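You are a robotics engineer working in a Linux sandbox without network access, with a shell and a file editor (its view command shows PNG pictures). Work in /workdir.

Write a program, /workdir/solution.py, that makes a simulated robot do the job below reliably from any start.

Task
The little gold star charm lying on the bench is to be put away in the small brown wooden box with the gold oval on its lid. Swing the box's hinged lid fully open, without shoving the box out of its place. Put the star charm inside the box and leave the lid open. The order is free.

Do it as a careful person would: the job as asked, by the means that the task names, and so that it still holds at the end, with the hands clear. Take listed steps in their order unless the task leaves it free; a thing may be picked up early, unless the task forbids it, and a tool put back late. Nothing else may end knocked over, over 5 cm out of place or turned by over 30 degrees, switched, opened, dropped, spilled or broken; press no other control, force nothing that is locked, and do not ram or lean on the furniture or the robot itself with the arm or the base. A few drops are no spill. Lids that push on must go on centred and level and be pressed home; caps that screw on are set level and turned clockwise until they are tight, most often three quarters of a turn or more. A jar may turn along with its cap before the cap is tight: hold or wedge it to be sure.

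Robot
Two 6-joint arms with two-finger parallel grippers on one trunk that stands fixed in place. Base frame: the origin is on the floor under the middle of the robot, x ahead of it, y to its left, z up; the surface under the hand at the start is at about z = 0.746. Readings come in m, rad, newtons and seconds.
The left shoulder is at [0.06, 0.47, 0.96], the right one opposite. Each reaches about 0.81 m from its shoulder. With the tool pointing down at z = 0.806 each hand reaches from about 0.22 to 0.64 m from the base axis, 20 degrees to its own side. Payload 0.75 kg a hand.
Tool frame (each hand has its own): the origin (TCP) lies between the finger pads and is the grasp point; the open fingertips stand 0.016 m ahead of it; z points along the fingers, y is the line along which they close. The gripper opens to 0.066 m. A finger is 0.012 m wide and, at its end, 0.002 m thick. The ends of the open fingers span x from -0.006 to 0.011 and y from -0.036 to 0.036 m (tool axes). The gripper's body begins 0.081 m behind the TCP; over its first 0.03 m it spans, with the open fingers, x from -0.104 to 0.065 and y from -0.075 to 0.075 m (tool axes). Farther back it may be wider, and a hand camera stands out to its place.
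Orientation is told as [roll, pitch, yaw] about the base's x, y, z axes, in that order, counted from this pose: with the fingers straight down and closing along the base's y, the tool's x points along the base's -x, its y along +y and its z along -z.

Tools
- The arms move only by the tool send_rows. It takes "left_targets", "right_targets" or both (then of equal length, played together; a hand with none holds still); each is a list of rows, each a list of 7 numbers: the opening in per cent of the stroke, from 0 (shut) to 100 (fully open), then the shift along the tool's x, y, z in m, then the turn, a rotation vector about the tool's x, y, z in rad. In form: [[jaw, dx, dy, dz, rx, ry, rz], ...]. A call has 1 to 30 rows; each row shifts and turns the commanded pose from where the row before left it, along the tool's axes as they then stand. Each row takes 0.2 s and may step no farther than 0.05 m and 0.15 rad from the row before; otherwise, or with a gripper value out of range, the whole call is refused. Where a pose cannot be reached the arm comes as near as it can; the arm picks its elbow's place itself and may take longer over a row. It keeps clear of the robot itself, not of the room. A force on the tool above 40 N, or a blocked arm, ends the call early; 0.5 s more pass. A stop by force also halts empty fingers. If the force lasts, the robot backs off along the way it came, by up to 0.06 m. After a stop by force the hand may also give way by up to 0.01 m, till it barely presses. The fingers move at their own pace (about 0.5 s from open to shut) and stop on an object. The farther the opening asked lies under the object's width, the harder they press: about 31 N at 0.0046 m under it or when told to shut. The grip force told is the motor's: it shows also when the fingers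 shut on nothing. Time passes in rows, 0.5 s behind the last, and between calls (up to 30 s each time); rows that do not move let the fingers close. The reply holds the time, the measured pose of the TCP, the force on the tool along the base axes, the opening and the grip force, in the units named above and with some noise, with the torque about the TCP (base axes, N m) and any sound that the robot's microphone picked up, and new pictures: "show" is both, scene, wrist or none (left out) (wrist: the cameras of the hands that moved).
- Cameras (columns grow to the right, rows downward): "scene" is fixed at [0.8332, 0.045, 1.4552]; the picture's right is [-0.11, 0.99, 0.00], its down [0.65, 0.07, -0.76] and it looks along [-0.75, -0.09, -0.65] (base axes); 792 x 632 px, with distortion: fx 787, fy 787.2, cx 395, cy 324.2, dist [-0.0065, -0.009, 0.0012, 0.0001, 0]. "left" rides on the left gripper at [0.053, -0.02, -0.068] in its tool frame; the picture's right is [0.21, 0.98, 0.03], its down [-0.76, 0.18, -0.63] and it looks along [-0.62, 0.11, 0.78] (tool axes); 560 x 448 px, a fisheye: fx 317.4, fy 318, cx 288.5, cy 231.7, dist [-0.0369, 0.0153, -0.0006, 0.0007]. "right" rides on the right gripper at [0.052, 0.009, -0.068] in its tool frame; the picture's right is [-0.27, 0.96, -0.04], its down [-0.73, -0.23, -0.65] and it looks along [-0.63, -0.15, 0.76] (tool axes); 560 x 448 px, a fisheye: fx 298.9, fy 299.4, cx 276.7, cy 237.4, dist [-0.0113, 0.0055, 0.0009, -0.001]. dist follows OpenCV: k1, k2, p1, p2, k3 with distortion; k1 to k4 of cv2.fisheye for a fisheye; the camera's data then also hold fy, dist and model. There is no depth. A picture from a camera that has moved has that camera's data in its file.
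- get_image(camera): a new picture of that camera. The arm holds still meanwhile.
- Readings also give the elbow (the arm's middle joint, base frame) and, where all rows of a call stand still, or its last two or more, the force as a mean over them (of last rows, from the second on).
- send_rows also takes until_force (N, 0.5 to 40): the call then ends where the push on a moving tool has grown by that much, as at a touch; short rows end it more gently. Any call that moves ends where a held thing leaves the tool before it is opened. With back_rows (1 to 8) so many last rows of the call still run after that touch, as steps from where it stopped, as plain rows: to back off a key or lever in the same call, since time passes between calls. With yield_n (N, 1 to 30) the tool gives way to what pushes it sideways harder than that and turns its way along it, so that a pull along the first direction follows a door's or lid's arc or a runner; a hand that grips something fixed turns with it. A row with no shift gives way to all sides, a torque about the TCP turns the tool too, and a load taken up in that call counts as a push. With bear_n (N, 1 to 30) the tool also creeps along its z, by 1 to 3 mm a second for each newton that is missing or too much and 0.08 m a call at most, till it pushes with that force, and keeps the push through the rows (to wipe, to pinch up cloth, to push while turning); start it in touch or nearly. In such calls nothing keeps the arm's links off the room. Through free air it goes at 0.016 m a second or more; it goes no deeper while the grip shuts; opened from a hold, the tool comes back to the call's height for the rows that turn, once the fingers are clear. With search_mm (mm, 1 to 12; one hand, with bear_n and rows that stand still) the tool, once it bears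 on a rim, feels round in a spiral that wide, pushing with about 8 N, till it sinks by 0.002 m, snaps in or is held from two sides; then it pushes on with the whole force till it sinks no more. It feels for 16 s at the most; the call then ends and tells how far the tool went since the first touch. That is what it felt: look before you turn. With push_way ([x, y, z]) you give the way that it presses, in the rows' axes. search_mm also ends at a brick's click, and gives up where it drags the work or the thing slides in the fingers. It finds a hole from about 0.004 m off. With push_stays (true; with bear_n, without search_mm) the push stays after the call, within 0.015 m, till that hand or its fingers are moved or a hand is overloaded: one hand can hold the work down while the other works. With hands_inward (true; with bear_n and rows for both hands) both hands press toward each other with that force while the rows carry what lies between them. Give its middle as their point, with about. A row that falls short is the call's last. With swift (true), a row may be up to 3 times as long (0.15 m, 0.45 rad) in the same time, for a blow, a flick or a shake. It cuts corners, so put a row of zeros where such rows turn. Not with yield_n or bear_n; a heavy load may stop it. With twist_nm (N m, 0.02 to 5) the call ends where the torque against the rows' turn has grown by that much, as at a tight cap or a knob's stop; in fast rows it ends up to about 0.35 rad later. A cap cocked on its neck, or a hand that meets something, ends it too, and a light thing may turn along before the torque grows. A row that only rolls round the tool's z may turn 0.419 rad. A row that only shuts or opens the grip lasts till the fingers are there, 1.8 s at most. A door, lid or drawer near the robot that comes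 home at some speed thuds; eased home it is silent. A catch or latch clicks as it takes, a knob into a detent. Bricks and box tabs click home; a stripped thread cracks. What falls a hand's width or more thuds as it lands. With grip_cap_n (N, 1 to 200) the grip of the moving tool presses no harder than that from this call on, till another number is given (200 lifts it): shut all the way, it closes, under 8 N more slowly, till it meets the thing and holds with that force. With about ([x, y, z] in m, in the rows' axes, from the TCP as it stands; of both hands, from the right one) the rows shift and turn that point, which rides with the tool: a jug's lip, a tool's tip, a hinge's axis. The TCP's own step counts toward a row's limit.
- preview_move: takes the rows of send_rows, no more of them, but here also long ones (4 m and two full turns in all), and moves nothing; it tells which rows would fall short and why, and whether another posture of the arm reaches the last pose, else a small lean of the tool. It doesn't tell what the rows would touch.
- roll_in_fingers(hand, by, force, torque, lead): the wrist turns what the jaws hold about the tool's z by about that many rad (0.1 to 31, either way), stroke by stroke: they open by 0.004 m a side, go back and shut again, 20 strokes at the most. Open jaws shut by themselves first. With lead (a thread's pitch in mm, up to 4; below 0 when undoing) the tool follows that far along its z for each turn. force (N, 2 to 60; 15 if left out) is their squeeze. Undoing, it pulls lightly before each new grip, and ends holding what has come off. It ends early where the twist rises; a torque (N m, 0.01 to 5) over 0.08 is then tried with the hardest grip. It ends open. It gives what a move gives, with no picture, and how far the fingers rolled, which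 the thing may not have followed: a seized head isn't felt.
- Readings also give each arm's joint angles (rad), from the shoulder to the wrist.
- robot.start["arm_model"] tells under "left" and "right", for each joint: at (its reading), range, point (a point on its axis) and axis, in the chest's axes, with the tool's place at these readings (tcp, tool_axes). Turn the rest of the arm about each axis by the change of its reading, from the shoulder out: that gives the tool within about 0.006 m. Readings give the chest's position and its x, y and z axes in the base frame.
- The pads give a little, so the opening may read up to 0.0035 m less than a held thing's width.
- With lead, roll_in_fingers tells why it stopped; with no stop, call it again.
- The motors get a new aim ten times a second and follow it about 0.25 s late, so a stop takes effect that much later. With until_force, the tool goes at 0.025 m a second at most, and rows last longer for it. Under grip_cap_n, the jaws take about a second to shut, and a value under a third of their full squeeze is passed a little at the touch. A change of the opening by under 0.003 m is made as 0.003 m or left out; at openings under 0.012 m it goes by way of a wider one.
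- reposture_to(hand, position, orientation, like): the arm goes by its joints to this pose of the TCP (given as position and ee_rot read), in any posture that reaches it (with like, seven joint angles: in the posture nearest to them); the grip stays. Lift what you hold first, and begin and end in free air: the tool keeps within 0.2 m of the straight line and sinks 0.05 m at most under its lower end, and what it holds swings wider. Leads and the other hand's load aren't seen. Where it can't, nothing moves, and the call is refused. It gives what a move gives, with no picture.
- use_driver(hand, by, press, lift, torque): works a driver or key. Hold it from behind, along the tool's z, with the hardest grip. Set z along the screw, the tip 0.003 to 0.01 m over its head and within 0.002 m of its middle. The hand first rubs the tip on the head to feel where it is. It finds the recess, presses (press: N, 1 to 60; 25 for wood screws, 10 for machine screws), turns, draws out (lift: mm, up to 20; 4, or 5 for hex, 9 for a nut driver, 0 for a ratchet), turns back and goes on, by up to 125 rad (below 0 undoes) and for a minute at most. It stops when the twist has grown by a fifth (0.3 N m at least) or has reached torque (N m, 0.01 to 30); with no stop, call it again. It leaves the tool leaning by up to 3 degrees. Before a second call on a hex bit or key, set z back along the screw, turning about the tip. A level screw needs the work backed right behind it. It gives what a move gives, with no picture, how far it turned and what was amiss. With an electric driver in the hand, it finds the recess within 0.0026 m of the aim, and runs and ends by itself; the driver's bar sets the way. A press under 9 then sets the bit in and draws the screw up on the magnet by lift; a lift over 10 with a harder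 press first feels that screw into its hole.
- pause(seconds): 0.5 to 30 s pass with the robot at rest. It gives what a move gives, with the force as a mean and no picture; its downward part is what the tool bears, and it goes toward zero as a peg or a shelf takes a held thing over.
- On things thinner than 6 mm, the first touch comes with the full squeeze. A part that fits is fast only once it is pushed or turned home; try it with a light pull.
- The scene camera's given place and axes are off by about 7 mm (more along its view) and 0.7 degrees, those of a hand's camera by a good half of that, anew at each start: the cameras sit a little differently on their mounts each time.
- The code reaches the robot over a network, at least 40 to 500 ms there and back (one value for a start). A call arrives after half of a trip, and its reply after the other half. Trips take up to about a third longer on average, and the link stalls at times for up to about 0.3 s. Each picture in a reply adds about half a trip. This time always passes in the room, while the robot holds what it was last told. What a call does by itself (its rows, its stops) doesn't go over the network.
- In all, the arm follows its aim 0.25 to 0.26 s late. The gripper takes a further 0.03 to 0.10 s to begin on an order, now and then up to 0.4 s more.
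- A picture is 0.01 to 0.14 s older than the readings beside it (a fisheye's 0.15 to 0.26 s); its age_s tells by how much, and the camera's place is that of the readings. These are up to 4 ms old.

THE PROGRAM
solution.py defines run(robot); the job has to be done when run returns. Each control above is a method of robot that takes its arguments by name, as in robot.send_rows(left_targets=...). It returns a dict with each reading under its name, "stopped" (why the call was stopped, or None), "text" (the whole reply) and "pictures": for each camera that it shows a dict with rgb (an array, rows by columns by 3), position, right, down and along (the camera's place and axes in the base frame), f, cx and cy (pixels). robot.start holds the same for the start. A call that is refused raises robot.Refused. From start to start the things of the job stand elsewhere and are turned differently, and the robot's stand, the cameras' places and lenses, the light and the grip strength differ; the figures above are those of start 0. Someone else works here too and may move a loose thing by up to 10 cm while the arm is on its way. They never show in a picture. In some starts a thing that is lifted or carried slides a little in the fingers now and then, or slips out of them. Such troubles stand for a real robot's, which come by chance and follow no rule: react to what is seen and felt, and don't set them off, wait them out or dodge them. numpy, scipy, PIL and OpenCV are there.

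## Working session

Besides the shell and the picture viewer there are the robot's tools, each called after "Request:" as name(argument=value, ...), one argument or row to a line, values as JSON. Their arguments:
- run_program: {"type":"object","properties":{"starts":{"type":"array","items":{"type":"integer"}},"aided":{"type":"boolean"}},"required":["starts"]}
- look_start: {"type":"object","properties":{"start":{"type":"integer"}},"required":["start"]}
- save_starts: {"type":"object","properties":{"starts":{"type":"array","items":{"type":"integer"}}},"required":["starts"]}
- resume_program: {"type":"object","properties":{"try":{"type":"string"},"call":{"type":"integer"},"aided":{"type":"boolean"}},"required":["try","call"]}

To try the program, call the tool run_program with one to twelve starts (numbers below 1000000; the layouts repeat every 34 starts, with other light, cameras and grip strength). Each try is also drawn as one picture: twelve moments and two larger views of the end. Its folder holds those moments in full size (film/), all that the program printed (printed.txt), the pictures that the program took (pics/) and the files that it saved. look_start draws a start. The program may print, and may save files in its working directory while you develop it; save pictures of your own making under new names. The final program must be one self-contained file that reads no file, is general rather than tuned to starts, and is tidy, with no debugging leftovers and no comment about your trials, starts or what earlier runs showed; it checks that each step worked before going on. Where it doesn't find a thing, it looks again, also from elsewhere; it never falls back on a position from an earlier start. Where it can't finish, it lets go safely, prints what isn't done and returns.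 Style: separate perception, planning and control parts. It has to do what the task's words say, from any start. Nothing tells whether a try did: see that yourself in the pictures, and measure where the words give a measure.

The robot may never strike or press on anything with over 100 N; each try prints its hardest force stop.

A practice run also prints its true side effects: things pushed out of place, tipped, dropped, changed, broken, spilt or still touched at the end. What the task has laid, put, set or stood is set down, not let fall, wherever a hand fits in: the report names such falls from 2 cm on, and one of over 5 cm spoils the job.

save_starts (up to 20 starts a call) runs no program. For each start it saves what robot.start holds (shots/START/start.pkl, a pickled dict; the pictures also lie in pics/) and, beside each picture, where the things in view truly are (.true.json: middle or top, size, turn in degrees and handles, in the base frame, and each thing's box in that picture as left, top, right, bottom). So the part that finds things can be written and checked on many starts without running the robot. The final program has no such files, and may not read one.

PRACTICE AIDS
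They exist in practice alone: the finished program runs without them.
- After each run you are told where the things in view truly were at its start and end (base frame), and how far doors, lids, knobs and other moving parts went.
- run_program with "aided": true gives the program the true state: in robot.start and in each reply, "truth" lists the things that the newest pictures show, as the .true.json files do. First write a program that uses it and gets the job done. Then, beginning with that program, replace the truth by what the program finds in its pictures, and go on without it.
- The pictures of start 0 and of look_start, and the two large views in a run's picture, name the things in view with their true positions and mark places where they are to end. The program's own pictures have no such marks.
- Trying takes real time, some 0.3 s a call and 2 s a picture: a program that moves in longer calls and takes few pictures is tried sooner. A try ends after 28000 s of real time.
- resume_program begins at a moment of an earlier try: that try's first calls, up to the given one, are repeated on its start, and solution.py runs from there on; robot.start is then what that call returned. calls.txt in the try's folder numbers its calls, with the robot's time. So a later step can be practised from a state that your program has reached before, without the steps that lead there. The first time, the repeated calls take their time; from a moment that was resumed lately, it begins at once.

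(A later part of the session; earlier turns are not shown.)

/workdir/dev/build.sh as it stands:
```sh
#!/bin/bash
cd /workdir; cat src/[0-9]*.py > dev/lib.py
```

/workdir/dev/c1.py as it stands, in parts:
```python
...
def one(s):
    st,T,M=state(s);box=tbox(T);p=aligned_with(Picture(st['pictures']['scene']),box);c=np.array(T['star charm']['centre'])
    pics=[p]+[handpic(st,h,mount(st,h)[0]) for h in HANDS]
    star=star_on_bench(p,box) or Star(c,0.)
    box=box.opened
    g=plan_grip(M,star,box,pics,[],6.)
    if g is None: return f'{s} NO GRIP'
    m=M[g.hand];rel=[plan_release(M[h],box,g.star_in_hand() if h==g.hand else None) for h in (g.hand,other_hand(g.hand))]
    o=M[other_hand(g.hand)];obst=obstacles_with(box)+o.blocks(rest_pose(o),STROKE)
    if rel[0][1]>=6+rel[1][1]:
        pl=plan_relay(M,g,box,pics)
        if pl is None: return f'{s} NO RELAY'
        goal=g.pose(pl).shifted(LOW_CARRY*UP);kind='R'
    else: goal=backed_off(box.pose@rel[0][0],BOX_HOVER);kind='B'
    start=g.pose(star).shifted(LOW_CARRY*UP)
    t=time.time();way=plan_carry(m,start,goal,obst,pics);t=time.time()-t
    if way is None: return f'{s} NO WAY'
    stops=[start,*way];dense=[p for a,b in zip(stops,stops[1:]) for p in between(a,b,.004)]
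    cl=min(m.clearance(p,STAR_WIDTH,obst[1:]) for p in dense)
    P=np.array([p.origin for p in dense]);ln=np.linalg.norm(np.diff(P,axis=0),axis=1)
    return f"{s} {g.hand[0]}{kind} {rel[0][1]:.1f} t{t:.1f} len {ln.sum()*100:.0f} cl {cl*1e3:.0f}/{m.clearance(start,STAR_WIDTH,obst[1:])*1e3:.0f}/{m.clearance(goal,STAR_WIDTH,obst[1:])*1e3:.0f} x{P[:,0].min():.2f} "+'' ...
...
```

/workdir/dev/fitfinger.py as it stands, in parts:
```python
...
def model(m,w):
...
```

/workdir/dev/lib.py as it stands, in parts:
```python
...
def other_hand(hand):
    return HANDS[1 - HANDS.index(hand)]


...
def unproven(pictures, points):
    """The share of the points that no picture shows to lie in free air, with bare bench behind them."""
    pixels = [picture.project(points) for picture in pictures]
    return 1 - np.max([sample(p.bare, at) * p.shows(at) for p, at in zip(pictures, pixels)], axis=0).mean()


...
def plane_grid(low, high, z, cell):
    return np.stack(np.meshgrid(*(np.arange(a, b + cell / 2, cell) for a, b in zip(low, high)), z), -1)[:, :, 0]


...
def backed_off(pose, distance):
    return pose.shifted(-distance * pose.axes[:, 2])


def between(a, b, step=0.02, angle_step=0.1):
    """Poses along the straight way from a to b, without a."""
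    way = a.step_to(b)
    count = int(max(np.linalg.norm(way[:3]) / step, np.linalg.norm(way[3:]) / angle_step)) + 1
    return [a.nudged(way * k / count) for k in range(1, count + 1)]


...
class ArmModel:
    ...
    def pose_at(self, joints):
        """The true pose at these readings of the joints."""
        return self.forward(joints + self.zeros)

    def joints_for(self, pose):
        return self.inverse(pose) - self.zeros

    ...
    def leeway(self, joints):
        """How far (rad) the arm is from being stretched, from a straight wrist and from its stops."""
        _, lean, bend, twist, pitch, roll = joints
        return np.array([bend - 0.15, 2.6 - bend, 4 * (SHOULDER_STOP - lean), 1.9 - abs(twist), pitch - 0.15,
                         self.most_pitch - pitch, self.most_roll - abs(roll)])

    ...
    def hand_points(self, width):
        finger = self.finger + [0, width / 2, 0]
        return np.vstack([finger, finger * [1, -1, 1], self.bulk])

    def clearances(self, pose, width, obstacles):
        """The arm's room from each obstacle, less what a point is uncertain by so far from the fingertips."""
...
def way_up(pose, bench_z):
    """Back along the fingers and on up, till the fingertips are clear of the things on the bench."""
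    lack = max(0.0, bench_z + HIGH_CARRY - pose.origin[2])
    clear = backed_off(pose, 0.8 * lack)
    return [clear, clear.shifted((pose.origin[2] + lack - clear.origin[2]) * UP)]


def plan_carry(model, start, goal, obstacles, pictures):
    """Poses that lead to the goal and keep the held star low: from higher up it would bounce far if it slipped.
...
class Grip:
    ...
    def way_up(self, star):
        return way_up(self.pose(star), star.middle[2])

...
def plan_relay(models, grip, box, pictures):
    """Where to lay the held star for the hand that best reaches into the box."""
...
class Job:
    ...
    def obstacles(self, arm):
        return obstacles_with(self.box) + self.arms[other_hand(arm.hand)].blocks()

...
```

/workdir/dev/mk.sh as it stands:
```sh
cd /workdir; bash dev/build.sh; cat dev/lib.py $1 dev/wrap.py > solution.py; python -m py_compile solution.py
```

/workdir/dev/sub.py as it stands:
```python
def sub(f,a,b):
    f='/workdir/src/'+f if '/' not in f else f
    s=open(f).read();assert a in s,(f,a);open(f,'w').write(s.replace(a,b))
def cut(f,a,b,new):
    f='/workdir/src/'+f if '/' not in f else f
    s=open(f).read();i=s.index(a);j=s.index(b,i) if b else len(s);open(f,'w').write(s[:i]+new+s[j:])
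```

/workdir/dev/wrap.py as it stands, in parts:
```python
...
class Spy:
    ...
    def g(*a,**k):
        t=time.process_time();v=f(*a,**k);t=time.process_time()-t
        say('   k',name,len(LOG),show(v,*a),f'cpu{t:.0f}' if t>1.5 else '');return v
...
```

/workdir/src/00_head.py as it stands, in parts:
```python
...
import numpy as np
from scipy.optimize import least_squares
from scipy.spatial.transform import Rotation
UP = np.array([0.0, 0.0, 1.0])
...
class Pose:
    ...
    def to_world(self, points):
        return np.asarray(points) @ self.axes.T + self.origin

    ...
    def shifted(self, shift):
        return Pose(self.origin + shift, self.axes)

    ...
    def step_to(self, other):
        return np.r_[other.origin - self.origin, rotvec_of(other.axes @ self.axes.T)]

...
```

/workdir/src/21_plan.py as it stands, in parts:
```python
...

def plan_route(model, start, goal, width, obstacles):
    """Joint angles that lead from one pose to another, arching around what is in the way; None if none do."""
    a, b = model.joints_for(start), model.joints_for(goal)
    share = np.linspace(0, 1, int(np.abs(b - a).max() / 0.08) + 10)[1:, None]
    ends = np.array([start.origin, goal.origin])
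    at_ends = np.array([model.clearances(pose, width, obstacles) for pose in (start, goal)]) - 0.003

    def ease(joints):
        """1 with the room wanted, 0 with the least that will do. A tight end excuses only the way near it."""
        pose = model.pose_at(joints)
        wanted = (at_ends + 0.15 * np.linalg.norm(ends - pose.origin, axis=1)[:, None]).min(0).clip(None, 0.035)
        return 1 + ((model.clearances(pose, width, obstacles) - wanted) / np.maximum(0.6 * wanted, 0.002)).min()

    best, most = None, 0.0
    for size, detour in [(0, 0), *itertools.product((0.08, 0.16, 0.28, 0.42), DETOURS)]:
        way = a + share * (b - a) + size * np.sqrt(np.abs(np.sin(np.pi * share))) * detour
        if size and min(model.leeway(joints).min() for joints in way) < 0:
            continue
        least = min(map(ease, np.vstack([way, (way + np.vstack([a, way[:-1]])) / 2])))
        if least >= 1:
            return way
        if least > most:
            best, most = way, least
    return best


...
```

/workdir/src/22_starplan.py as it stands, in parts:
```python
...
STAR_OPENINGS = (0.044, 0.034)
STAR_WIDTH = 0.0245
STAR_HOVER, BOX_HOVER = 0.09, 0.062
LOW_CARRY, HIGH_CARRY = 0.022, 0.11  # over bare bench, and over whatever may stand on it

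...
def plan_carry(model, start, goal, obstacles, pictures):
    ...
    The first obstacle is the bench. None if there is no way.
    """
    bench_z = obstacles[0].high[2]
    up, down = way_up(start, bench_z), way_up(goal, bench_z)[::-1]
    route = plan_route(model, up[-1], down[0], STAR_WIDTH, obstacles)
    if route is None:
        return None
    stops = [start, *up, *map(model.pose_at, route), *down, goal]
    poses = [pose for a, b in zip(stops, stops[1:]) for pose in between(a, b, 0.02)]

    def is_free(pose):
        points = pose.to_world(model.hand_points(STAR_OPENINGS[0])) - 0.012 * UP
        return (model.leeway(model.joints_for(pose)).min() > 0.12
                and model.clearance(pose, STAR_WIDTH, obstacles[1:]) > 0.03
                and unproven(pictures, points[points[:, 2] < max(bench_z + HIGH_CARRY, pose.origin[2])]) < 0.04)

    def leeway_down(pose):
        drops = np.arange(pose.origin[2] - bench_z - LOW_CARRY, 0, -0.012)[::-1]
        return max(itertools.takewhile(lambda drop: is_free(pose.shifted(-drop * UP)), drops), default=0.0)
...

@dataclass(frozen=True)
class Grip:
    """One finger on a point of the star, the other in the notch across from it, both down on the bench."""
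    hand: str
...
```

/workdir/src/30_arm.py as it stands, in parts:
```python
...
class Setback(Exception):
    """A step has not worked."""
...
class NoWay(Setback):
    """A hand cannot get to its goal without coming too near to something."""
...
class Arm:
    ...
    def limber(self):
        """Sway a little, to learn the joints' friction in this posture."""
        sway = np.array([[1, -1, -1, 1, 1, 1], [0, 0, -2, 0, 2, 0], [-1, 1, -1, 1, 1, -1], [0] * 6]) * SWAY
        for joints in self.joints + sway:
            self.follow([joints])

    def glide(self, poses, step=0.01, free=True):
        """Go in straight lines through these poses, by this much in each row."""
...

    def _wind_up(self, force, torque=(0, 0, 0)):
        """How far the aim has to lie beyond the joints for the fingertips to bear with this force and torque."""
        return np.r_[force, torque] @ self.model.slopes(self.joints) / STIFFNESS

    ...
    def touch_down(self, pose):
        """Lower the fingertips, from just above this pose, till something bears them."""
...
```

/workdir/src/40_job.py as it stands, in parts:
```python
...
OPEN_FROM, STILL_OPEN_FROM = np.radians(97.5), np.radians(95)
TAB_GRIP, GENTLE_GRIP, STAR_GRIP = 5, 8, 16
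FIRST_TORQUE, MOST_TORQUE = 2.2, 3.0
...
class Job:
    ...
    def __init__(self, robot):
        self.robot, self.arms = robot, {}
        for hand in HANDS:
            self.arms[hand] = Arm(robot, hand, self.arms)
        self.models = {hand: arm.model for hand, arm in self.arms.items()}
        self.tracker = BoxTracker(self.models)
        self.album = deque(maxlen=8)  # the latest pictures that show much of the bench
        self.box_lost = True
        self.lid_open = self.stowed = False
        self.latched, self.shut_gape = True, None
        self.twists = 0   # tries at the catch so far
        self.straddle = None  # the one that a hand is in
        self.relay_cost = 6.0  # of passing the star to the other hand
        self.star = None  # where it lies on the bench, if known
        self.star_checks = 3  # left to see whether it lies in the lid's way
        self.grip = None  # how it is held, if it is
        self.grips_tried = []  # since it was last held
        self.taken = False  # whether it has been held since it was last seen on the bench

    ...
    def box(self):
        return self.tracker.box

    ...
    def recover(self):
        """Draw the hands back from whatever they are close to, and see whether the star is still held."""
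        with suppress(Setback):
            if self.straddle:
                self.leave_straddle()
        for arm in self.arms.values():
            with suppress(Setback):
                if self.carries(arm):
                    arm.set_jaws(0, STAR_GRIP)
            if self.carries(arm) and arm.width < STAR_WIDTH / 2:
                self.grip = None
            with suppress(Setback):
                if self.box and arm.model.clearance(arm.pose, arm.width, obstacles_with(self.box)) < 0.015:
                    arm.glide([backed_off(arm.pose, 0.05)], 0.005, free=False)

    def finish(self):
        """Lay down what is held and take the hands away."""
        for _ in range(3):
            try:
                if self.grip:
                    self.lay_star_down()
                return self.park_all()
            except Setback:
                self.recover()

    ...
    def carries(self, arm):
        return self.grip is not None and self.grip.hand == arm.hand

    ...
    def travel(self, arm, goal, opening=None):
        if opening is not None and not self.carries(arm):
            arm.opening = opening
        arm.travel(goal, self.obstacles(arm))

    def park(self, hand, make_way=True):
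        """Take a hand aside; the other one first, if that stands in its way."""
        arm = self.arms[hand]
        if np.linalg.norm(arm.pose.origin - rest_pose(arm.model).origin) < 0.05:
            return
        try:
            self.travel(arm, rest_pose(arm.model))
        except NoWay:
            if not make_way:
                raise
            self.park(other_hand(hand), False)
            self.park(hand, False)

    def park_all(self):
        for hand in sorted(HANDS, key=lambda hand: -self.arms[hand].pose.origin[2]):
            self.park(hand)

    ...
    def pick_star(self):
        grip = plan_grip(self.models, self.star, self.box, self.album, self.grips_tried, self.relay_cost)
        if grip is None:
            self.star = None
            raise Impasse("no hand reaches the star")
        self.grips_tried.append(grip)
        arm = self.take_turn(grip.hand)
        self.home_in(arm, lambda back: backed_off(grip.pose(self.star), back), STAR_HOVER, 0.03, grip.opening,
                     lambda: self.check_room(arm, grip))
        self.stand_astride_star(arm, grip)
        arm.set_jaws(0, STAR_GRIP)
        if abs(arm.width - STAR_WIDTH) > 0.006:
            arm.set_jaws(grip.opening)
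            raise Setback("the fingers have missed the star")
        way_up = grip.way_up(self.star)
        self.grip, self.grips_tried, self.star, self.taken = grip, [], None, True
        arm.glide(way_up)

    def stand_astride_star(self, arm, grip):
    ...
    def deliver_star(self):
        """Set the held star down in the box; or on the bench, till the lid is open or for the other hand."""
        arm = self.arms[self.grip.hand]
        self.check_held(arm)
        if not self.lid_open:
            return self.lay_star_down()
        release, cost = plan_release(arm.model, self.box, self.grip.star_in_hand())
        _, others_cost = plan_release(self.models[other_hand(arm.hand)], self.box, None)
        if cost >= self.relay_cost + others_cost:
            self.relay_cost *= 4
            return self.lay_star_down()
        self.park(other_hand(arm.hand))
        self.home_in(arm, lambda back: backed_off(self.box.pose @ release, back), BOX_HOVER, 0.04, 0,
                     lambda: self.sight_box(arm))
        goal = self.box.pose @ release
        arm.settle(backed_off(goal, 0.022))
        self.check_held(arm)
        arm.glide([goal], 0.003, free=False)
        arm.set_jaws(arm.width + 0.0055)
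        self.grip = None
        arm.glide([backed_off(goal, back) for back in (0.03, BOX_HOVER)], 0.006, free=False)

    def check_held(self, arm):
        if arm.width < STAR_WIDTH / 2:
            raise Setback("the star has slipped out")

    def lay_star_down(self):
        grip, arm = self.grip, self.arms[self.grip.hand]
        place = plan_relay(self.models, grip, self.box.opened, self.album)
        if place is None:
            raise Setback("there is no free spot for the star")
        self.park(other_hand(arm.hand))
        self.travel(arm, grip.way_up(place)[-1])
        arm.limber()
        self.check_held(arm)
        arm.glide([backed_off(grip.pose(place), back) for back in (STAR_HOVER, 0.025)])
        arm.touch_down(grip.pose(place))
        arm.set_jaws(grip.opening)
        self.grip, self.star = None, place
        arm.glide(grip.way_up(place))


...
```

```bash
cd /workdir; cat > dev/ed.py <<'E'
from sub import *
sub('00_head.py','from scipy.optimize','from scipy.ndimage import maximum_filter1d, minimum_filter1d\nfrom scipy.optimize')
sub('22_starplan.py','LOW_CARRY, HIGH_CARRY = 0.022, 0.11','LOW_CARRY, HIGH_CARRY = 0.025, 0.1')
cut('22_starplan.py','''    def is_free(pose):''','''
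@dataclass(frozen=True)
class Grip''','''    footprint = plane_grid([-0.024] * 2, [0.024] * 2, 0.0, 0.006).reshape(-1, 3)
    ease = easiness(model, start, goal, STAR_WIDTH, obstacles[1:])

    def is_free(pose):
        points = np.vstack([pose.origin + footprint, pose.to_world(model.hand_points(STAR_OPENINGS[0]))]) - 0.015 * UP
        exposed = points[:, 2] < max(bench_z + HIGH_CARRY, pose.origin[2])
        exposed &= np.linalg.norm(points - start.origin, axis=1) > 0.025  # where the pictures still show the star
        return (model.leeway(model.joints_for(pose)).min() > 0.12 and ease(pose) > 0.7
                and (pose.origin[2] > bench_z + HIGH_CARRY or unproven(pictures, points[exposed]) < 0.03))

    def lowest(pose):
        z = pose.origin[2]
        levels = np.arange(bench_z + LOW_CARRY, z, 0.012)[::-1]
        return min(itertools.takewhile(lambda low: is_free(pose.shifted((low - z) * UP)), levels), default=z)

    heights = minimum_filter1d(maximum_filter1d([lowest(pose) for pose in poses], 11), 9)  # no brief dips
    way = [start]
    for pose, z in zip(poses, heights):
        pose = pose.shifted(min(0.0, z - pose.origin[2]) * UP)
        if np.linalg.norm(way[-1].step_to(pose)) > 0.01:
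            way.append(pose)
    return way[1:-1] + [goal]

''')
sub('22_starplan.py','''for pose in between(a, b, 0.02)]

''','''for pose in between(a, b, 0.02)]
''')
cut('21_plan.py','def plan_route','''    best, most = None, 0.0''','''def easiness(model, start, goal, width, obstacles):
    """A rating for poses on the way: 1 with the room wanted, 0 with the least that will do."""
    ends = np.array([start.origin, goal.origin])
    at_ends = np.array([model.clearances(pose, width, obstacles) for pose in (start, goal)]) - 0.003

    def ease(pose):
        """A tight end excuses only the way near it."""
        wanted = (at_ends + 0.15 * np.linalg.norm(ends - pose.origin, axis=1)[:, None]).min(0).clip(None, 0.035)
        return 1 + ((model.clearances(pose, width, obstacles) - wanted) / np.maximum(0.6 * wanted, 0.002)).min()

    return ease


def plan_route(model, start, goal, width, obstacles):
    """Joint angles that lead from one pose to another, arching around what is in the way; None if none do."""
    a, b = model.joints_for(start), model.joints_for(goal)
    share = np.linspace(0, 1, int(np.abs(b - a).max() / 0.08) + 10)[1:, None]
    ease = easiness(model, start, goal, width, obstacles)
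''')
sub('21_plan.py','least = min(map(ease, np.vstack([way, (way + np.vstack([a, way[:-1]])) / 2])))','least = min(ease(model.pose_at(joints)) for joints in np.vstack([way, (way + np.vstack([a, way[:-1]])) / 2]))')
sub('/workdir/dev/c1.py','start=g.pose(star).shifted(LOW_CARRY*UP)','start=g.pose(star)')
E
(cd dev; python ed.py); bash dev/build.sh; time python dev/c1.py
```

```text
0 rB 2.4 t0.4 len 39 cl 31/138/31 x0.28 23333333333333333333333379AAAAA
1 rB 3.1 t0.3 len 23 cl 35/37/35 x0.34 2456666AAAAAAAAAAAAAAABBBBBBBB
2 rB 1.0 t0.6 len 26 cl 11/9/36 x0.32 235677777777777779999AABBBBBBBBBBBBBBBBBBBBBA
3 rR inf t0.5 len 40 cl 34/54/34 x0.28 246799AAAAAAAAAAAA6663333333333333333333
4 rB 2.3 t0.3 len 23 cl 26/24/36 x0.27 2333555566667AAAAAAAAAAAAAAAAAA
5 lB 1.2 t0.3 len 25 cl 22/22/30 x0.29 24669AABBBBBBBBBBA
6 rB 3.2 t0.6 len 42 cl 31/142/31 x0.29 233333333333333333333339BBBBBBBA
7 rR inf t0.3 len 26 cl 22/149/25 x0.28 23333333333333553
8 lB 1.9 t0.4 len 28 cl 32/63/32 x0.35 23333333467BBBBBBBA
9 rB 2.1 t0.8 len 31 cl 18/21/36 x0.28 24689AAAAAAAAABCDDFFFFFFFFFFFFFFFDCBBBBBA
10 lB 1.3 t0.4 len 32 cl 35/58/36 x0.35 23333334567BBBBBBBBBBA
11 rB 1.4 t0.7 len 40 cl 7/8/39 x0.23 2337779ADFHHIIIIIIIIIIHGDBBBBA
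12 lB 2.1 t0.6 len 40 cl 10/19/36 x0.30 24689ABBBCCDFGGHIIIIIIIIIHHHDBBBA
13 rB 2.9 t0.6 len 28 cl 29/27/38 x0.26 24689AAAAAAAAAAAAAAAAAAA77777777777777777777779999AAAAAAAAAAAAAAAAAAAAAAAAAA
14 lB 3.0 t0.6 len 39 cl 0/5/39 x0.28 24579ABBBBBBBCFHHIIIIIIIIIIIHHFCBBBB
15 rB 2.2 t0.2 len 28 cl 30/74/30 x0.33 23333334AAAAAAAAA
16 rB 2.9 t0.7 len 37 cl 22/22/34 x0.36 236777999ABDFHHIIIHHHHGCBBA
17 rB 1.8 t0.2 len 21 cl 36/36/38 x0.29 233335AAAAAAAAAAA
18 rB 2.1 t0.4 len 20 cl 28/25/36 x0.30 2333333335567799AAAAAAAAAAAAAAAAAAAAAAAAAAA
19 rR inf t0.2 len 26 cl 14/12/46 x0.26 23335AAAAA97643
20 rB 5.5 t0.4 len 33 cl 31/31/31 x0.31 23333333333333355666AAAAAAAAA
21 rB 3.2 t0.5 len 35 cl 25/23/30 x0.32 2333333333333333336AAAAAAA
22 rB 1.4 t0.4 len 44 cl 35/40/36 x0.29 2466666633333333333345567AAAAAAAA
23 rR 7.6 t0.5 len 36 cl 25/25/31 x0.28 24579AAAA9999933333333355666655553333333333333333
24 lB 1.3 t0.5 len 52 cl 32/67/32 x0.32 235533333333333333346799BBBAA
25 lB 2.7 t0.4 len 38 cl 26/23/40 x0.36 24579ABBBDFFFFFDDDDCCCBBBB
26 rB 4.7 t0.4 len 48 cl 31/42/31 x0.29 24666633333333333333339AAAA
27 rB 2.0 t1.5 len 41 cl 24/23/36 x0.24 2459ABBBBBBCDGHHHIIIIIIIIIIIIIIIIIIIIHHHHGGGGFFFDDDCCBBBBBBA
28 lB 1.4 t0.2 len 32 cl 30/75/32 x0.35 2333333333455667ABBBA
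29 rB 5.4 t0.2 len 52 cl 28/24/31 x0.26 24689ABB33333333333566666BBBBBBA
30 rB 2.0 t0.7 len 40 cl 18/22/38 x0.27 246899AAAAAAAAAABCCDDFFGGGHHHHIIIIIIIIIIIIIIIIIIIHHHFDCBBA
31 lB 1.5 t0.1 len 30 cl 16/16/36 x0.28 24579AAAAAAAAAAAABBBBBBAAAAAAAAAAA
32 rB 2.2 t0.2 len 25 cl 35/46/38 x0.33 246777777777777777799AAAAAAAAAAAA
33 lB 1.8 t0.2 len 27 cl 29/76/32 x0.33 2333333334666669AAAAAAAA
real	2m44.254s
user	5m13.722s
sys	0m0.850s
```

```bash
cd /workdir; cat > dev/ed.py <<'E'
from sub import *
f='40_job.py'
cut(f,'''        if opening is not None and not self.carries(arm):''','''    def park(self''','''        if self.carries(arm):
            return arm.carry(goal, self.obstacles(arm), self.album)
        arm.opening = arm.opening if opening is None else opening
        arm.travel(goal, self.obstacles(arm))

''')
sub('30_arm.py','''    def _wind_up(''','''    def carry(self, goal, obstacles, pictures):
        way = plan_carry(self.model, self.pose, goal, obstacles, pictures)
        if way is None:
            raise NoWay(f"the {self.hand} hand finds no free way for the star")
        self.glide(way, 0.02)

    def _wind_up(''')
sub(f,'''        way_up = grip.way_up(self.star)
        self.grip, self.grips_tried, self.star, self.taken = grip, [], None, True
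        arm.glide(way_up)
''','''        self.grip, self.grips_tried, self.star, self.taken = grip, [], None, self.star
''')
sub(f,'self.taken = False  # whether it has been held since it was last seen on the bench','self.taken = None  # where it was picked up, unless it has been seen on the bench since')
sub(f,'''                    self.taken = False''','''                    self.taken = None''')
sub(f,'''        """Lay down what is held and take the hands away."""''','''        """Put back what is still held and take the hands away."""''')
sub(f,'''                    self.lay_star_down()
                return self.park_all()''','''                    self.lay_star_down(self.taken)
                return self.park_all()''')
sub(f,'return self.lay_star_down()','return self.pass_star_on()')
cut(f,'''    def lay_star_down(self):''','''        arm.touch_down(grip.pose(place))''','''    def pass_star_on(self):
        place = plan_relay(self.models, self.grip, self.box.opened, self.album)
        if place is None:
            raise Setback("there is no free spot for the star")
        self.lay_star_down(place)

    def lay_star_down(self, place):
        grip, arm = self.grip, self.arms[self.grip.hand]
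        self.park(other_hand(arm.hand))
        self.travel(arm, backed_off(grip.pose(place), 0.035))
        arm.limber()
        self.check_held(arm)
''')
sub(f,'TAB_GRIP, GENTLE_GRIP, STAR_GRIP = 5, 8, 16','TAB_GRIP, GENTLE_GRIP, STAR_GRIP = 5, 8, 25')
E
(cd dev; python ed.py); bash dev/mk.sh
```

```text
(no output)
```

Request:
run_program(
  starts=[7,10,150,142,159,155,14,37],
  aided=true,
)

```text
start 7: the program ran to its end; ended at 245 s after 132 calls; force stops 0; side effects: none; picture: runs/058_start7/film.png
truly, at the start (base frame, m): music box lid middle [0.373, 0.198, 0.824], turned to 13.1 degrees (shut 0.0, open 100.0); star charm middle [0.419, -0.145, 0.75], turned -118.0 degrees; music box middle [0.373, 0.197, 0.778], turned 24.0 degrees; brush washer key middle [0.471, -0.099, 0.775], slid to -0.0 (shut 0.0, open 0.002); music box crank middle [0.414, 0.147, 0.777], turned to 0.5 degrees (shut 0.0, open 360.0); nail drill switch middle [0.383, 0.367, 0.776], slid to 0.0 (shut 0.0, open 0.008); nail drill bit middle [0.421, 0.283, 0.758], turned to 0.0 degrees (shut 0.0, open 360.0); make-up brush middle [0.472, 0.029, 0.757], turned 13.0 degrees; nail polish cap middle [0.494, 0.383, 0.802], turned -68.0 degrees; nail drill middle [0.385, 0.363, 0.759], turned -66.0 degrees; brush washer mat middle [0.538, -0.092, 0.78], turned to -0.0 degrees (shut 0.0, open 360.0); brush washer middle [0.525, -0.093, 0.785], turned -85.0 degrees; felt cleaning pad middle [0.512, 0.287, 0.76]; nail polish cap middle [0.525, 0.413, 0.802], turned -82.0 degrees; make-up brush middle [0.502, 0.09, 0.757], turned 4.0 degrees; make-up brush middle [0.529, 0.007, 0.757], turned 5.0 degrees
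truly, at the end (base frame, m): music box lid middle [0.346, 0.252, 0.852], turned to 99.5 degrees (shut 0.0, open 100.0); star charm middle [0.338, 0.206, 0.778], turned 15.0 degrees; music box middle [0.368, 0.203, 0.778], turned 24.0 degrees; bag sealer arm middle [0.427, -0.497, 0.813], turned to -0.0 degrees (shut 0.0, open 18.0); gel brush middle [0.491, 0.508, 0.826], turned -85.0 degrees; gel brush middle [0.488, 0.534, 0.826], turned -85.0 degrees; nail polish cap middle [0.494, 0.383, 0.802], turned -68.0 degrees; nail drill switch middle [0.383, 0.367, 0.776], slid to 0.0 (shut 0.0, open 0.008); nail polish cap middle [0.522, 0.449, 0.802], turned -109.0 degrees; nail polish cap middle [0.525, 0.413, 0.802], turned -82.0 degrees; packing board middle [0.349, -0.502, 0.759], turned -84.0 degrees; nail drill middle [0.385, 0.363, 0.759], turned -66.0 degrees; gel brush pot middle [0.49, 0.521, 0.789], turned -85.0 degrees; bag sealer middle [0.428, -0.515, 0.772], turned -85.0 degrees; loose nail tip middle [0.405, 0.493, 0.749], turned 40.0 degrees; loose nail tip middle [0.441, 0.486, 0.749], turned -65.0 degrees
truly, parts that move: music box lid turns from 0 (shut) to 100 (open) degrees: 13.1 at the start, 13 to 99.5 on the way, 99.5 at the end; brush washer key slides from 0 (shut) to 2 (open) mm: -0 at the start, -0 to -0 on the way, -0 at the end; music box crank turns from 0 (shut) to 360 (open) degrees: 0.5 at the start, 0.5 to 0.7 on the way, 0.7 at the end; nail drill switch slides from 0 (shut) to 8 (open) mm: 0 at the start, 0 to 0 on the way, 0 at the end; nail drill bit turns from 0 (shut) to 360 (open) degrees: 0 at the start, 0 to 0 on the way, 0 at the end; brush washer mat turns from 0 (shut) to 360 (open) degrees: -0 at the start, -0 to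 -0 on the way, -0 at the end; bag sealer arm turns from 0 (shut) to 18 (open) degrees: -0 at the start, -0 to -0 on the way, -0 at the end; music box swan turns from 0 (shut) to 360 (open) degrees: 0 at the start, 0 to 0 on the way, -0 at the end
Setback: the right hand was stopped: stopped in row 19 (right hand): the held thing left the tool; the commanded pose is now the measured one.
The lid is open and the star lies in the box.

start 10: the program ran to its end; ended at 249 s after 137 calls; force stops 0; side effects: none; picture: runs/058_start10/film.png
truly, at the start (base frame, m): music box lid middle [0.368, 0.142, 0.822], turned to -0.0 degrees (shut 0.0, open 100.0); star charm middle [0.377, -0.09, 0.757], turned 3.0 degrees; music box middle [0.368, 0.142, 0.785], turned -67.0 degrees; music box crank middle [0.317, 0.102, 0.784], turned to 0.5 degrees (shut 0.0, open 360.0); brush washer key middle [0.466, -0.205, 0.782], slid to -0.0 (shut 0.0, open 0.002); make-up brush middle [0.512, -0.038, 0.764], turned 2.0 degrees; make-up brush middle [0.532, -0.074, 0.764], turned 1.0 degrees; bangle middle [0.54, 0.054, 0.763], turned -89.0 degrees; make-up brush middle [0.532, -0.104, 0.764], turned 1.0 degrees; ring dish middle [0.539, 0.071, 0.76], turned -89.0 degrees; brush washer mat middle [0.534, -0.204, 0.787], turned to -0.0 degrees (shut 0.0, open 360.0); brush washer middle [0.52, -0.204, 0.792], turned -89.0 degrees; nail drill switch middle [0.437, 0.296, 0.784], slid to 0.0 (shut 0.0, open 0.008); nail polish cap middle [0.51, 0.323, 0.809], turned -39.0 degrees; nail polish cap middle [0.53, 0.234, 0.809], turned -33.0 degrees; nail drill middle [0.439, 0.292, 0.767], turned -66.0 degrees
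truly, at the end (base frame, m): music box lid middle [0.419, 0.159, 0.859], turned to 99.5 degrees (shut 0.0, open 100.0); star charm middle [0.367, 0.178, 0.785], turned 2.0 degrees; music box middle [0.369, 0.139, 0.785], turned -68.0 degrees; gel brush middle [0.534, 0.425, 0.834], turned -89.0 degrees; gel brush middle [0.535, 0.398, 0.834], turned -89.0 degrees; bag sealer arm middle [0.389, -0.598, 0.82], turned to -0.0 degrees (shut 0.0, open 18.0); gel brush pot middle [0.534, 0.411, 0.796], turned -89.0 degrees; nail drill switch middle [0.437, 0.296, 0.784], slid to 0.0 (shut 0.0, open 0.008); loose nail tip middle [0.448, 0.39, 0.756], turned 36.0 degrees; emery board middle [0.445, 0.491, 0.756], turned 94.0 degrees; water jug middle [0.519, -0.353, 0.816], turned -109.0 degrees; nail drill middle [0.439, 0.292, 0.767], turned -66.0 degrees; emery board middle [0.479, 0.505, 0.756], turned -96.0 degrees; packing board middle [0.311, -0.597, 0.766], turned -89.0 degrees; nail polish bottle middle [0.51, 0.323, 0.777], turned -39.0 degrees; bag sealer middle [0.39, -0.616, 0.78], turned -89.0 degrees
truly, parts that move: music box lid turns from 0 (shut) to 100 (open) degrees: -0 at the start, -0 to 99.5 on the way, 99.5 at the end; music box crank turns from 0 (shut) to 360 (open) degrees: 0.5 at the start, 0.2 to 2.2 on the way, 2.2 at the end; brush washer key slides from 0 (shut) to 2 (open) mm: -0 at the start, -0 to -0 on the way, -0 at the end; brush washer mat turns from 0 (shut) to 360 (open) degrees: -0 at the start, -0 to -0 on the way, -0 at the end; nail drill switch slides from 0 (shut) to 8 (open) mm: 0 at the start, 0 to 0 on the way, 0 at the end; bag sealer arm turns from 0 (shut) to 18 (open) degrees: -0 at the start, -0 to -0 on the way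, -0 at the end; nail drill bit turns from 0 (shut) to 360 (open) degrees: 0 at the start, 0 to 0 on the way, 0 at the end; music box swan turns from 0 (shut) to 360 (open) degrees: -0.1 at the start, -0.2 to -0 on the way, -0.2 at the end
The lid is open and the star lies in the box.

start 150: the program ran to its end; ended at 516 s after 301 calls; force stops 6, the hardest at 40 N; side effects: none; picture: runs/058_start150/film.png
truly, at the start (base frame, m): music box lid middle [0.422, 0.0, 0.811], turned to -0.0 degrees (shut 0.0, open 100.0); star charm middle [0.314, -0.091, 0.746], turned -92.0 degrees; music box middle [0.422, 0.0, 0.774], turned 134.0 degrees; music box crank middle [0.455, 0.055, 0.773], turned to 0.5 degrees (shut 0.0, open 360.0); nail drill bit middle [0.45, 0.205, 0.754], turned to 0.0 degrees (shut 0.0, open 360.0); nail drill switch middle [0.448, 0.296, 0.773], slid to 0.0 (shut 0.0, open 0.008); bangle middle [0.526, 0.068, 0.751], turned -126.0 degrees; ring dish middle [0.536, 0.081, 0.749], turned -126.0 degrees; nail drill middle [0.448, 0.293, 0.756], turned -89.0 degrees; ring middle [0.545, 0.125, 0.75], turned -126.0 degrees; ring middle [0.576, 0.103, 0.75], turned -126.0 degrees; nail polish cap middle [0.576, 0.284, 0.798], turned -69.0 degrees; felt cleaning pad middle [0.589, 0.19, 0.756]; nail polish bottle middle [0.576, 0.284, 0.766], turned -69.0 degrees; make-up brush middle [0.584, -0.03, 0.753], turned 1.0 degrees; nail polish cap middle [0.611, 0.315, 0.798], turned -86.0 degrees
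truly, at the end (base frame, m): music box lid middle [0.384, -0.038, 0.849], turned to 100.0 degrees (shut 0.0, open 100.0); star charm middle [0.384, 0.016, 0.774], turned -97.0 degrees; music box middle [0.42, 0.003, 0.774], turned 139.0 degrees; bag sealer arm middle [0.448, -0.586, 0.809], turned to -0.0 degrees (shut 0.0, open 18.0); packing board middle [0.37, -0.586, 0.793], turned -88.0 degrees; gel brush middle [0.583, 0.438, 0.823], turned -89.0 degrees; gel brush middle [0.583, 0.412, 0.823], turned -89.0 degrees; nail drill switch middle [0.448, 0.296, 0.773], slid to 0.0 (shut 0.0, open 0.008); loose nail tip middle [0.496, 0.403, 0.745], turned 36.0 degrees; emery board middle [0.493, 0.503, 0.745], turned -86.0 degrees; nail drill middle [0.448, 0.293, 0.756], turned -89.0 degrees; water jug middle [0.575, -0.339, 0.806], turned -109.0 degrees; gel brush pot middle [0.583, 0.425, 0.786], turned -89.0 degrees; bag sealer middle [0.448, -0.604, 0.769], turned -89.0 degrees; loose nail tip middle [0.532, 0.394, 0.745], turned -69.0 degrees; emery board middle [0.527, 0.519, 0.745], turned -96.0 degrees
truly, parts that move: music box lid turns from 0 (shut) to 100 (open) degrees: -0 at the start, -0 to 100 on the way, 100 at the end; music box crank turns from 0 (shut) to 360 (open) degrees: 0.5 at the start, 0.5 to 4.9 on the way, 4.9 at the end; nail drill bit turns from 0 (shut) to 360 (open) degrees: 0 at the start, 0 to 0 on the way, 0 at the end; nail drill switch slides from 0 (shut) to 8 (open) mm: 0 at the start, 0 to 0 on the way, 0 at the end; brush washer key slides from 0 (shut) to 2 (open) mm: -0 at the start, -0 to -0 on the way, -0 at the end; brush washer mat turns from 0 (shut) to 360 (open) degrees: -0 at the start, -0 to -0 on the way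, -0 at the end; bag sealer arm turns from 0 (shut) to 18 (open) degrees: -0 at the start, -0 to -0 on the way, -0 at the end; ultrasonic cleaner key slides from 0 (shut) to 2 (open) mm: -0 at the start, -0 to -0 on the way, -0 at the end
Setback: the left hand was stopped: stopped in row 3 (left hand): the force on the tool passed its limit at 40 N (the readings are from after the stop); the commanded pose is now the measured one.
The lid is open and the star lies in the box.

start 142: the program ran to its end; ended at 302 s after 170 calls; force stops 0; side effects: none; picture: runs/058_start142/film.png
truly, at the start (base frame, m): music box lid middle [0.317, 0.182, 0.815], turned to -0.0 degrees (shut 0.0, open 100.0); star charm middle [0.424, -0.153, 0.75], turned -70.0 degrees; music box middle [0.317, 0.182, 0.778], turned 45.0 degrees; music box crank middle [0.373, 0.15, 0.777], turned to 0.5 degrees (shut 0.0, open 360.0); nail drill switch middle [0.487, 0.31, 0.777], slid to 0.0 (shut 0.0, open 0.008); gel brush middle [0.58, 0.464, 0.827], turned -90.0 degrees; brush washer key middle [0.507, -0.138, 0.775], slid to -0.0 (shut 0.0, open 0.002); nail drill middle [0.486, 0.307, 0.76], turned -116.0 degrees; gel brush middle [0.58, 0.491, 0.827], turned -90.0 degrees; nail drill bit middle [0.447, 0.228, 0.759], turned to 0.0 degrees (shut 0.0, open 360.0); loose nail tip middle [0.435, 0.493, 0.75], turned 1.0 degrees; nail polish cap middle [0.606, 0.367, 0.802], turned -87.0 degrees; nail polish cap middle [0.606, 0.403, 0.802], turned -114.0 degrees; nail polish cap middle [0.603, 0.303, 0.802], turned -91.0 degrees; loose nail tip middle [0.503, 0.462, 0.75], turned -80.0 degrees; gel brush pot middle [0.58, 0.478, 0.79], turned -90.0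 degrees
truly, at the end (base frame, m): music box lid middle [0.276, 0.221, 0.853], turned to 99.0 degrees (shut 0.0, open 100.0); star charm middle [0.277, 0.176, 0.778], turned 3.0 degrees; music box middle [0.314, 0.185, 0.778], turned 47.0 degrees; bag sealer arm middle [0.429, -0.531, 0.814], turned to -0.0 degrees (shut 0.0, open 18.0); gel brush middle [0.58, 0.464, 0.827], turned -90.0 degrees; gel brush middle [0.58, 0.491, 0.827], turned -90.0 degrees; packing board middle [0.351, -0.529, 0.759], turned -89.0 degrees; loose nail tip middle [0.435, 0.493, 0.75], turned 1.0 degrees; nail drill switch middle [0.487, 0.31, 0.777], slid to 0.0 (shut 0.0, open 0.008); bag sealer middle [0.429, -0.549, 0.773], turned -90.0 degrees; loose nail tip middle [0.503, 0.462, 0.75], turned -80.0 degrees; nail drill middle [0.486, 0.307, 0.76], turned -116.0 degrees; gel brush pot middle [0.58, 0.478, 0.79], turned -90.0 degrees; nail polish cap middle [0.606, 0.403, 0.802], turned -114.0 degrees; emery board middle [0.492, 0.557, 0.749], turned -87.0 degrees; nail polish cap middle [0.606, 0.367, 0.802], turned -87.0 degrees
truly, parts that move: music box lid turns from 0 (shut) to 100 (open) degrees: -0 at the start, -0 to 99 on the way, 99 at the end; music box crank turns from 0 (shut) to 360 (open) degrees: 0.5 at the start, 0.5 to 2 on the way, 2 at the end; nail drill switch slides from 0 (shut) to 8 (open) mm: 0 at the start, 0 to 0 on the way, 0 at the end; brush washer key slides from 0 (shut) to 2 (open) mm: -0 at the start, -0 to -0 on the way, -0 at the end; nail drill bit turns from 0 (shut) to 360 (open) degrees: 0 at the start, 0 to 0 on the way, 0 at the end; bag sealer arm turns from 0 (shut) to 18 (open) degrees: -0 at the start, -0 to -0 on the way,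 -0 at the end; music box swan turns from 0 (shut) to 360 (open) degrees: 0.1 at the start, -0 to 0.1 on the way, 0.1 at the end; brush washer mat turns from 0 (shut) to 360 (open) degrees: -0 at the start, -0 to -0 on the way, -0 at the end
Setback: the work is not where it was.
The lid is open and the star lies in the box.

start 159: the program ran to its end; ended at 375 s after 177 calls; force stops 0; side effects: none; picture: runs/058_start159/film.png
truly, at the start (base frame, m): music box lid middle [0.274, 0.056, 0.817], turned to -0.0 degrees (shut 0.0, open 100.0); star charm middle [0.412, -0.101, 0.752], turned 4.0 degrees; music box middle [0.274, 0.056, 0.78], turned -178.0 degrees; music box crank middle [0.255, 0.117, 0.779], turned to 0.5 degrees (shut 0.0, open 360.0); brush washer key middle [0.457, -0.165, 0.777], slid to -0.0 (shut 0.0, open 0.002); brush washer mat middle [0.517, -0.135, 0.783], turned to -0.0 degrees (shut 0.0, open 360.0); brush washer middle [0.505, -0.141, 0.788], turned -63.0 degrees; make-up brush middle [0.481, 0.022, 0.759], turned 8.0 degrees; water jug middle [0.527, -0.29, 0.812], turned -107.0 degrees; make-up brush middle [0.532, -0.011, 0.759], turned 3.0 degrees; nail drill bit middle [0.448, 0.192, 0.76], turned to 0.0 degrees (shut 0.0, open 360.0); make-up brush middle [0.545, -0.052, 0.759], turned -11.0 degrees; nail drill switch middle [0.458, 0.284, 0.779], slid to 0.0 (shut 0.0, open 0.008); bangle middle [0.536, 0.116, 0.758], turned -87.0 degrees; nail drill middle [0.458, 0.28, 0.762], turned -96.0 degrees; ring middle [0.517, 0.177, 0.756], turned -87.0 degrees
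truly, at the end (base frame, m): music box lid middle [0.276, 0.0, 0.855], turned to 98.6 degrees (shut 0.0, open 100.0); star charm middle [0.246, 0.067, 0.78], turned -63.0 degrees; music box middle [0.274, 0.053, 0.78], turned -178.0 degrees; bag sealer arm middle [0.405, -0.539, 0.816], turned to -0.0 degrees (shut 0.0, open 18.0); nail polish cap middle [0.549, 0.4, 0.804], turned -112.0 degrees; packing board middle [0.327, -0.54, 0.761], turned -87.0 degrees; nail polish cap middle [0.55, 0.364, 0.804], turned -85.0 degrees; bag sealer middle [0.406, -0.557, 0.775], turned -88.0 degrees; nail drill switch middle [0.458, 0.284, 0.779], slid to 0.0 (shut 0.0, open 0.008); water jug middle [0.527, -0.29, 0.812], turned -107.0 degrees; nail drill middle [0.458, 0.28, 0.762], turned -96.0 degrees; nail polish bottle middle [0.549, 0.4, 0.773], turned -112.0 degrees; nail polish cap middle [0.557, 0.295, 0.804], turned -20.0 degrees; nail polish bottle middle [0.55, 0.364, 0.773], turned -85.0 degrees; tin of wax middle [0.586, -0.439, 0.766], turned -87.0 degrees; tin of wax middle [0.582, -0.364, 0.766], turned -87.0 degrees
truly, parts that move: music box lid turns from 0 (shut) to 100 (open) degrees: -0 at the start, -0 to 98.6 on the way, 98.6 at the end; music box crank turns from 0 (shut) to 360 (open) degrees: 0.5 at the start, 0.5 to 3.4 on the way, 3.4 at the end; brush washer key slides from 0 (shut) to 2 (open) mm: -0 at the start, -0 to -0 on the way, -0 at the end; brush washer mat turns from 0 (shut) to 360 (open) degrees: -0 at the start, -0 to -0 on the way, -0 at the end; nail drill bit turns from 0 (shut) to 360 (open) degrees: 0 at the start, 0 to 0 on the way, 0 at the end; nail drill switch slides from 0 (shut) to 8 (open) mm: 0 at the start, 0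 to 0 on the way, 0 at the end; bag sealer arm turns from 0 (shut) to 18 (open) degrees: -0 at the start, -0 to -0 on the way, -0 at the end; tweezers' sprung leg turns from 0 (shut) to 6 (open) degrees: -0 at the start, -0 to -0 on the way, -0 at the end
Setback: the star is not in sight.
Setback: the left hand was stopped: stopped in row 16 (left hand): the held thing left the tool; the commanded pose is now the measured one.
Setback: the left hand was stopped: stopped in row 8 (left hand): the held thing left the tool; the commanded pose is now the measured one.
The lid is open and the star lies in the box.

start 155: the program ran to its end; ended at 349 s after 184 calls; force stops 0; side effects: none; picture: runs/058_start155/film.png
truly, at the start (base frame, m): music box lid middle [0.307, 0.155, 0.819], turned to -0.0 degrees (shut 0.0, open 100.0); star charm middle [0.266, 0.054, 0.755], turned 93.0 degrees; music box middle [0.307, 0.155, 0.783], turned -166.0 degrees; gel brush middle [0.571, 0.469, 0.831], turned -90.0 degrees; gel brush middle [0.571, 0.496, 0.831], turned -90.0 degrees; nail drill switch middle [0.443, 0.357, 0.781], slid to 0.0 (shut 0.0, open 0.008); music box crank middle [0.275, 0.211, 0.781], turned to 0.5 degrees (shut 0.0, open 360.0); loose nail tip middle [0.448, 0.476, 0.754], turned 47.0 degrees; nail drill middle [0.446, 0.354, 0.764], turned -45.0 degrees; gel brush pot middle [0.571, 0.483, 0.794], turned -90.0 degrees; nail polish cap middle [0.596, 0.408, 0.807], turned -115.0 degrees; loose nail tip middle [0.519, 0.453, 0.754], turned -70.0 degrees; emery board middle [0.483, 0.563, 0.754], turned -87.0 degrees; nail polish cap middle [0.596, 0.372, 0.807], turned -88.0 degrees; brush washer key middle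 [0.493, -0.132, 0.779], slid to -0.0 (shut 0.0, open 0.002); loose nail tip middle [0.539, 0.521, 0.754], turned -35.0 degrees
truly, at the end (base frame, m): 
truly, parts that move: music box lid turns from 0 (shut) to 100 (open) degrees: -0 at the start, -0 to 100 on the way, 100 at the end; nail drill switch slides from 0 (shut) to 8 (open) mm: 0 at the start, 0 to 0 on the way, 0 at the end; music box crank turns from 0 (shut) to 360 (open) degrees: 0.5 at the start, 0.5 to 11.2 on the way, 11.2 at the end; brush washer key slides from 0 (shut) to 2 (open) mm: -0 at the start, -0 to -0 on the way, -0 at the end; nail drill bit turns from 0 (shut) to 360 (open) degrees: 0 at the start, 0 to 0 on the way, 0 at the end; music box swan turns from 0 (shut) to 360 (open) degrees: 8.6 at the start, 8.6 to 29.2 on the way, 29.2 at the end; brush washer mat turns from 0 (shut) to 360 (open) degrees: -0 at the start, -0 to -0 on the way, -0 at the end; ultrasonic cleaner key slides from 0 (shut) to 2 (open) mm: -0 at the start, -0 to -0 on the way, -0 at the end
The lid is open and the star lies in the box.

start 14: the program ran to its end; ended at 728 s after 332 calls; force stops 0; side effects: charm on the floor; picture: runs/058_start14/film.png
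truly, at the start (base frame, m): music box lid middle [0.422, 0.0, 0.811], turned to -0.0 degrees (shut 0.0, open 100.0); star charm middle [0.314, -0.091, 0.746], turned -92.0 degrees; music box middle [0.422, 0.0, 0.774], turned 134.0 degrees; music box crank middle [0.455, 0.055, 0.773], turned to 0.5 degrees (shut 0.0, open 360.0); brush washer key middle [0.561, -0.152, 0.771], slid to -0.0 (shut 0.0, open 0.002); nail drill bit middle [0.45, 0.205, 0.754], turned to 0.0 degrees (shut 0.0, open 360.0); nail drill switch middle [0.448, 0.296, 0.773], slid to 0.0 (shut 0.0, open 0.008); nail drill middle [0.448, 0.293, 0.756], turned -89.0 degrees; brush washer mat middle [0.616, -0.193, 0.776], turned to -0.0 degrees (shut 0.0, open 360.0); brush washer middle [0.604, -0.184, 0.781], turned -126.0 degrees; water jug middle [0.575, -0.339, 0.806], turned -109.0 degrees; bangle middle [0.526, 0.068, 0.751], turned -126.0 degrees; ring middle [0.545, 0.125, 0.75], turned -126.0 degrees; make-up brush middle [0.585, -0.06, 0.753], turned 1.0 degrees; ring dish middle [0.536, 0.081, 0.749], turned -126.0 degrees; make-up brush middle [0.598, -0.1, 0.753], turned -10.0 degrees
truly, at the end (base frame, m): music box lid middle [0.385, -0.04, 0.849], turned to 100.0 degrees (shut 0.0, open 100.0); star charm middle [-0.1, -0.269, -0.004], turned -176.0 degrees; music box middle [0.424, -0.004, 0.774], turned 133.0 degrees; bag sealer arm middle [0.448, -0.586, 0.809], turned to -0.0 degrees (shut 0.0, open 18.0); packing board middle [0.37, -0.586, 0.793], turned -88.0 degrees; gel brush middle [0.583, 0.438, 0.823], turned -89.0 degrees; gel brush middle [0.583, 0.412, 0.823], turned -89.0 degrees; nail drill switch middle [0.448, 0.296, 0.773], slid to 0.0 (shut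 0.0, open 0.008); nail drill middle [0.448, 0.293, 0.756], turned -89.0 degrees; gel brush pot middle [0.583, 0.425, 0.786], turned -89.0 degrees; water jug middle [0.575, -0.339, 0.806], turned -109.0 degrees; loose nail tip middle [0.532, 0.394, 0.745], turned -69.0 degrees; emery board middle [0.527, 0.519, 0.745], turned -96.0 degrees; bag sealer middle [0.448, -0.604, 0.769], turned -89.0 degrees; nail polish cap middle [0.61, 0.351, 0.798], turned -113.0 degrees; nail polish cap middle [0.576, 0.284, 0.798], turned -69.0 degrees
truly, parts that move: music box lid turns from 0 (shut) to 100 (open) degrees: -0 at the start, -0 to 100 on the way, 100 at the end; music box crank turns from 0 (shut) to 360 (open) degrees: 0.5 at the start, 0.5 to 7.2 on the way, 7.2 at the end; brush washer key slides from 0 (shut) to 2 (open) mm: -0 at the start, -0 to -0 on the way, -0 at the end; nail drill bit turns from 0 (shut) to 360 (open) degrees: 0 at the start, 0 to 0 on the way, 0 at the end; nail drill switch slides from 0 (shut) to 8 (open) mm: 0 at the start, 0 to 0 on the way, 0 at the end; brush washer mat turns from 0 (shut) to 360 (open) degrees: -0 at the start, -0 to -0 on the way, -0 at the end; bag sealer arm turns from 0 (shut) to 18 (open) degrees: -0 at the start, -0 to -0 on the way, -0 at the end; ultrasonic cleaner key slides from 0 (shut) to 2 (open) mm: -0 at the start, -0 to -0 on the way, -0 at the end
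Setback: the left hand was stopped: stopped in row 12 (left hand): the held thing left the tool; the commanded pose is now the measured one.
Setback: the star is nowhere to be seen.
Setback: the star is nowhere to be seen.
Setback: the star is nowhere to be seen.
Setback: the star is nowhere to be seen.
Not done: the star is not in the box.

start 37: the program ran to its end; ended at 461 s after 210 calls; force stops 0; side effects: none; picture: runs/058_start37/film.png
truly, at the start (base frame, m): music box lid middle [0.303, 0.152, 0.822], turned to -0.0 degrees (shut 0.0, open 100.0); star charm middle [0.348, -0.269, 0.757], turned 166.0 degrees; music box middle [0.303, 0.152, 0.785], turned 179.0 degrees; music box crank middle [0.287, 0.214, 0.784], turned to 0.5 degrees (shut 0.0, open 360.0); nail drill switch middle [0.454, 0.29, 0.784], slid to 0.0 (shut 0.0, open 0.008); nail drill middle [0.456, 0.287, 0.767], turned -52.0 degrees; nail polish cap middle [0.554, 0.239, 0.809], turned -56.0 degrees; nail drill bit middle [0.511, 0.218, 0.765], turned to 0.0 degrees (shut 0.0, open 360.0); nail polish bottle middle [0.554, 0.239, 0.778], turned -56.0 degrees; gel brush middle [0.58, 0.372, 0.834], turned -94.0 degrees; loose nail tip middle [0.495, 0.383, 0.757], turned 44.0 degrees; nail polish cap middle [0.6, 0.309, 0.809], turned -118.0 degrees; gel brush middle [0.581, 0.399, 0.834], turned -94.0 degrees; loose nail tip middle [0.527, 0.36, 0.757], turned -74.0 degrees; felt cleaning pad middle [0.564, 0.151, 0.767]; ring middle [0.523, 0.089, 0.761], turned -85.0 degrees
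truly, at the end (base frame, m): music box lid middle [0.304, 0.099, 0.86], turned to 99.8 degrees (shut 0.0, open 100.0); star charm middle [0.279, 0.148, 0.785], turned -129.0 degrees; music box middle [0.306, 0.152, 0.785], turned 178.0 degrees; water jug middle [0.501, -0.374, 0.817], turned -114.0 degrees; bag sealer arm middle [0.351, -0.608, 0.821], turned to -0.0 degrees (shut 0.0, open 18.0); gel brush middle [0.581, 0.399, 0.834], turned -94.0 degrees; gel brush middle [0.58, 0.372, 0.834], turned -94.0 degrees; nail drill switch middle [0.454, 0.29, 0.784], slid to 0.0 (shut 0.0, open 0.008); emery board middle [0.498, 0.472, 0.756], turned -91.0 degrees; loose nail tip middle [0.495, 0.383, 0.757], turned 44.0 degrees; nail drill middle [0.456, 0.287, 0.767], turned -52.0 degrees; tin of wax middle [0.547, -0.454, 0.771], turned -94.0 degrees; gel brush pot middle [0.58, 0.386, 0.797], turned -94.0 degrees; emery board middle [0.533, 0.485, 0.756], turned 79.0 degrees; tin of wax middle [0.542, -0.529, 0.771], turned -94.0 degrees; loose nail tip middle [0.527, 0.36, 0.757], turned -74.0 degrees
truly, parts that move: music box lid turns from 0 (shut) to 100 (open) degrees: -0 at the start, -0 to 99.8 on the way, 99.8 at the end; music box crank turns from 0 (shut) to 360 (open) degrees: 0.5 at the start, 0.5 to 3.7 on the way, 3.7 at the end; nail drill switch slides from 0 (shut) to 8 (open) mm: 0 at the start, 0 to 0 on the way, 0 at the end; nail drill bit turns from 0 (shut) to 360 (open) degrees: 0 at the start, 0 to 0 on the way, 0 at the end; bag sealer arm turns from 0 (shut) to 18 (open) degrees: -0 at the start, -0 to -0 on the way, -0 at the end; brush washer key slides from 0 (shut) to 2 (open) mm: -0 at the start, -0 to -0 on the way, -0 at the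 end; music box swan turns from 0 (shut) to 360 (open) degrees: 0.1 at the start, 0.1 to 0.1 on the way, 0.1 at the end; brush washer mat turns from 0 (shut) to 360 (open) degrees: -0 at the start, -0 to -0 on the way, -0 at the end
Setback: the right hand was stopped: stopped in row 18 (right hand): the held thing left the tool; the commanded pose is now the measured one.
Setback: there is no room for this grip on the star.
The lid is open and the star lies in the box.
```

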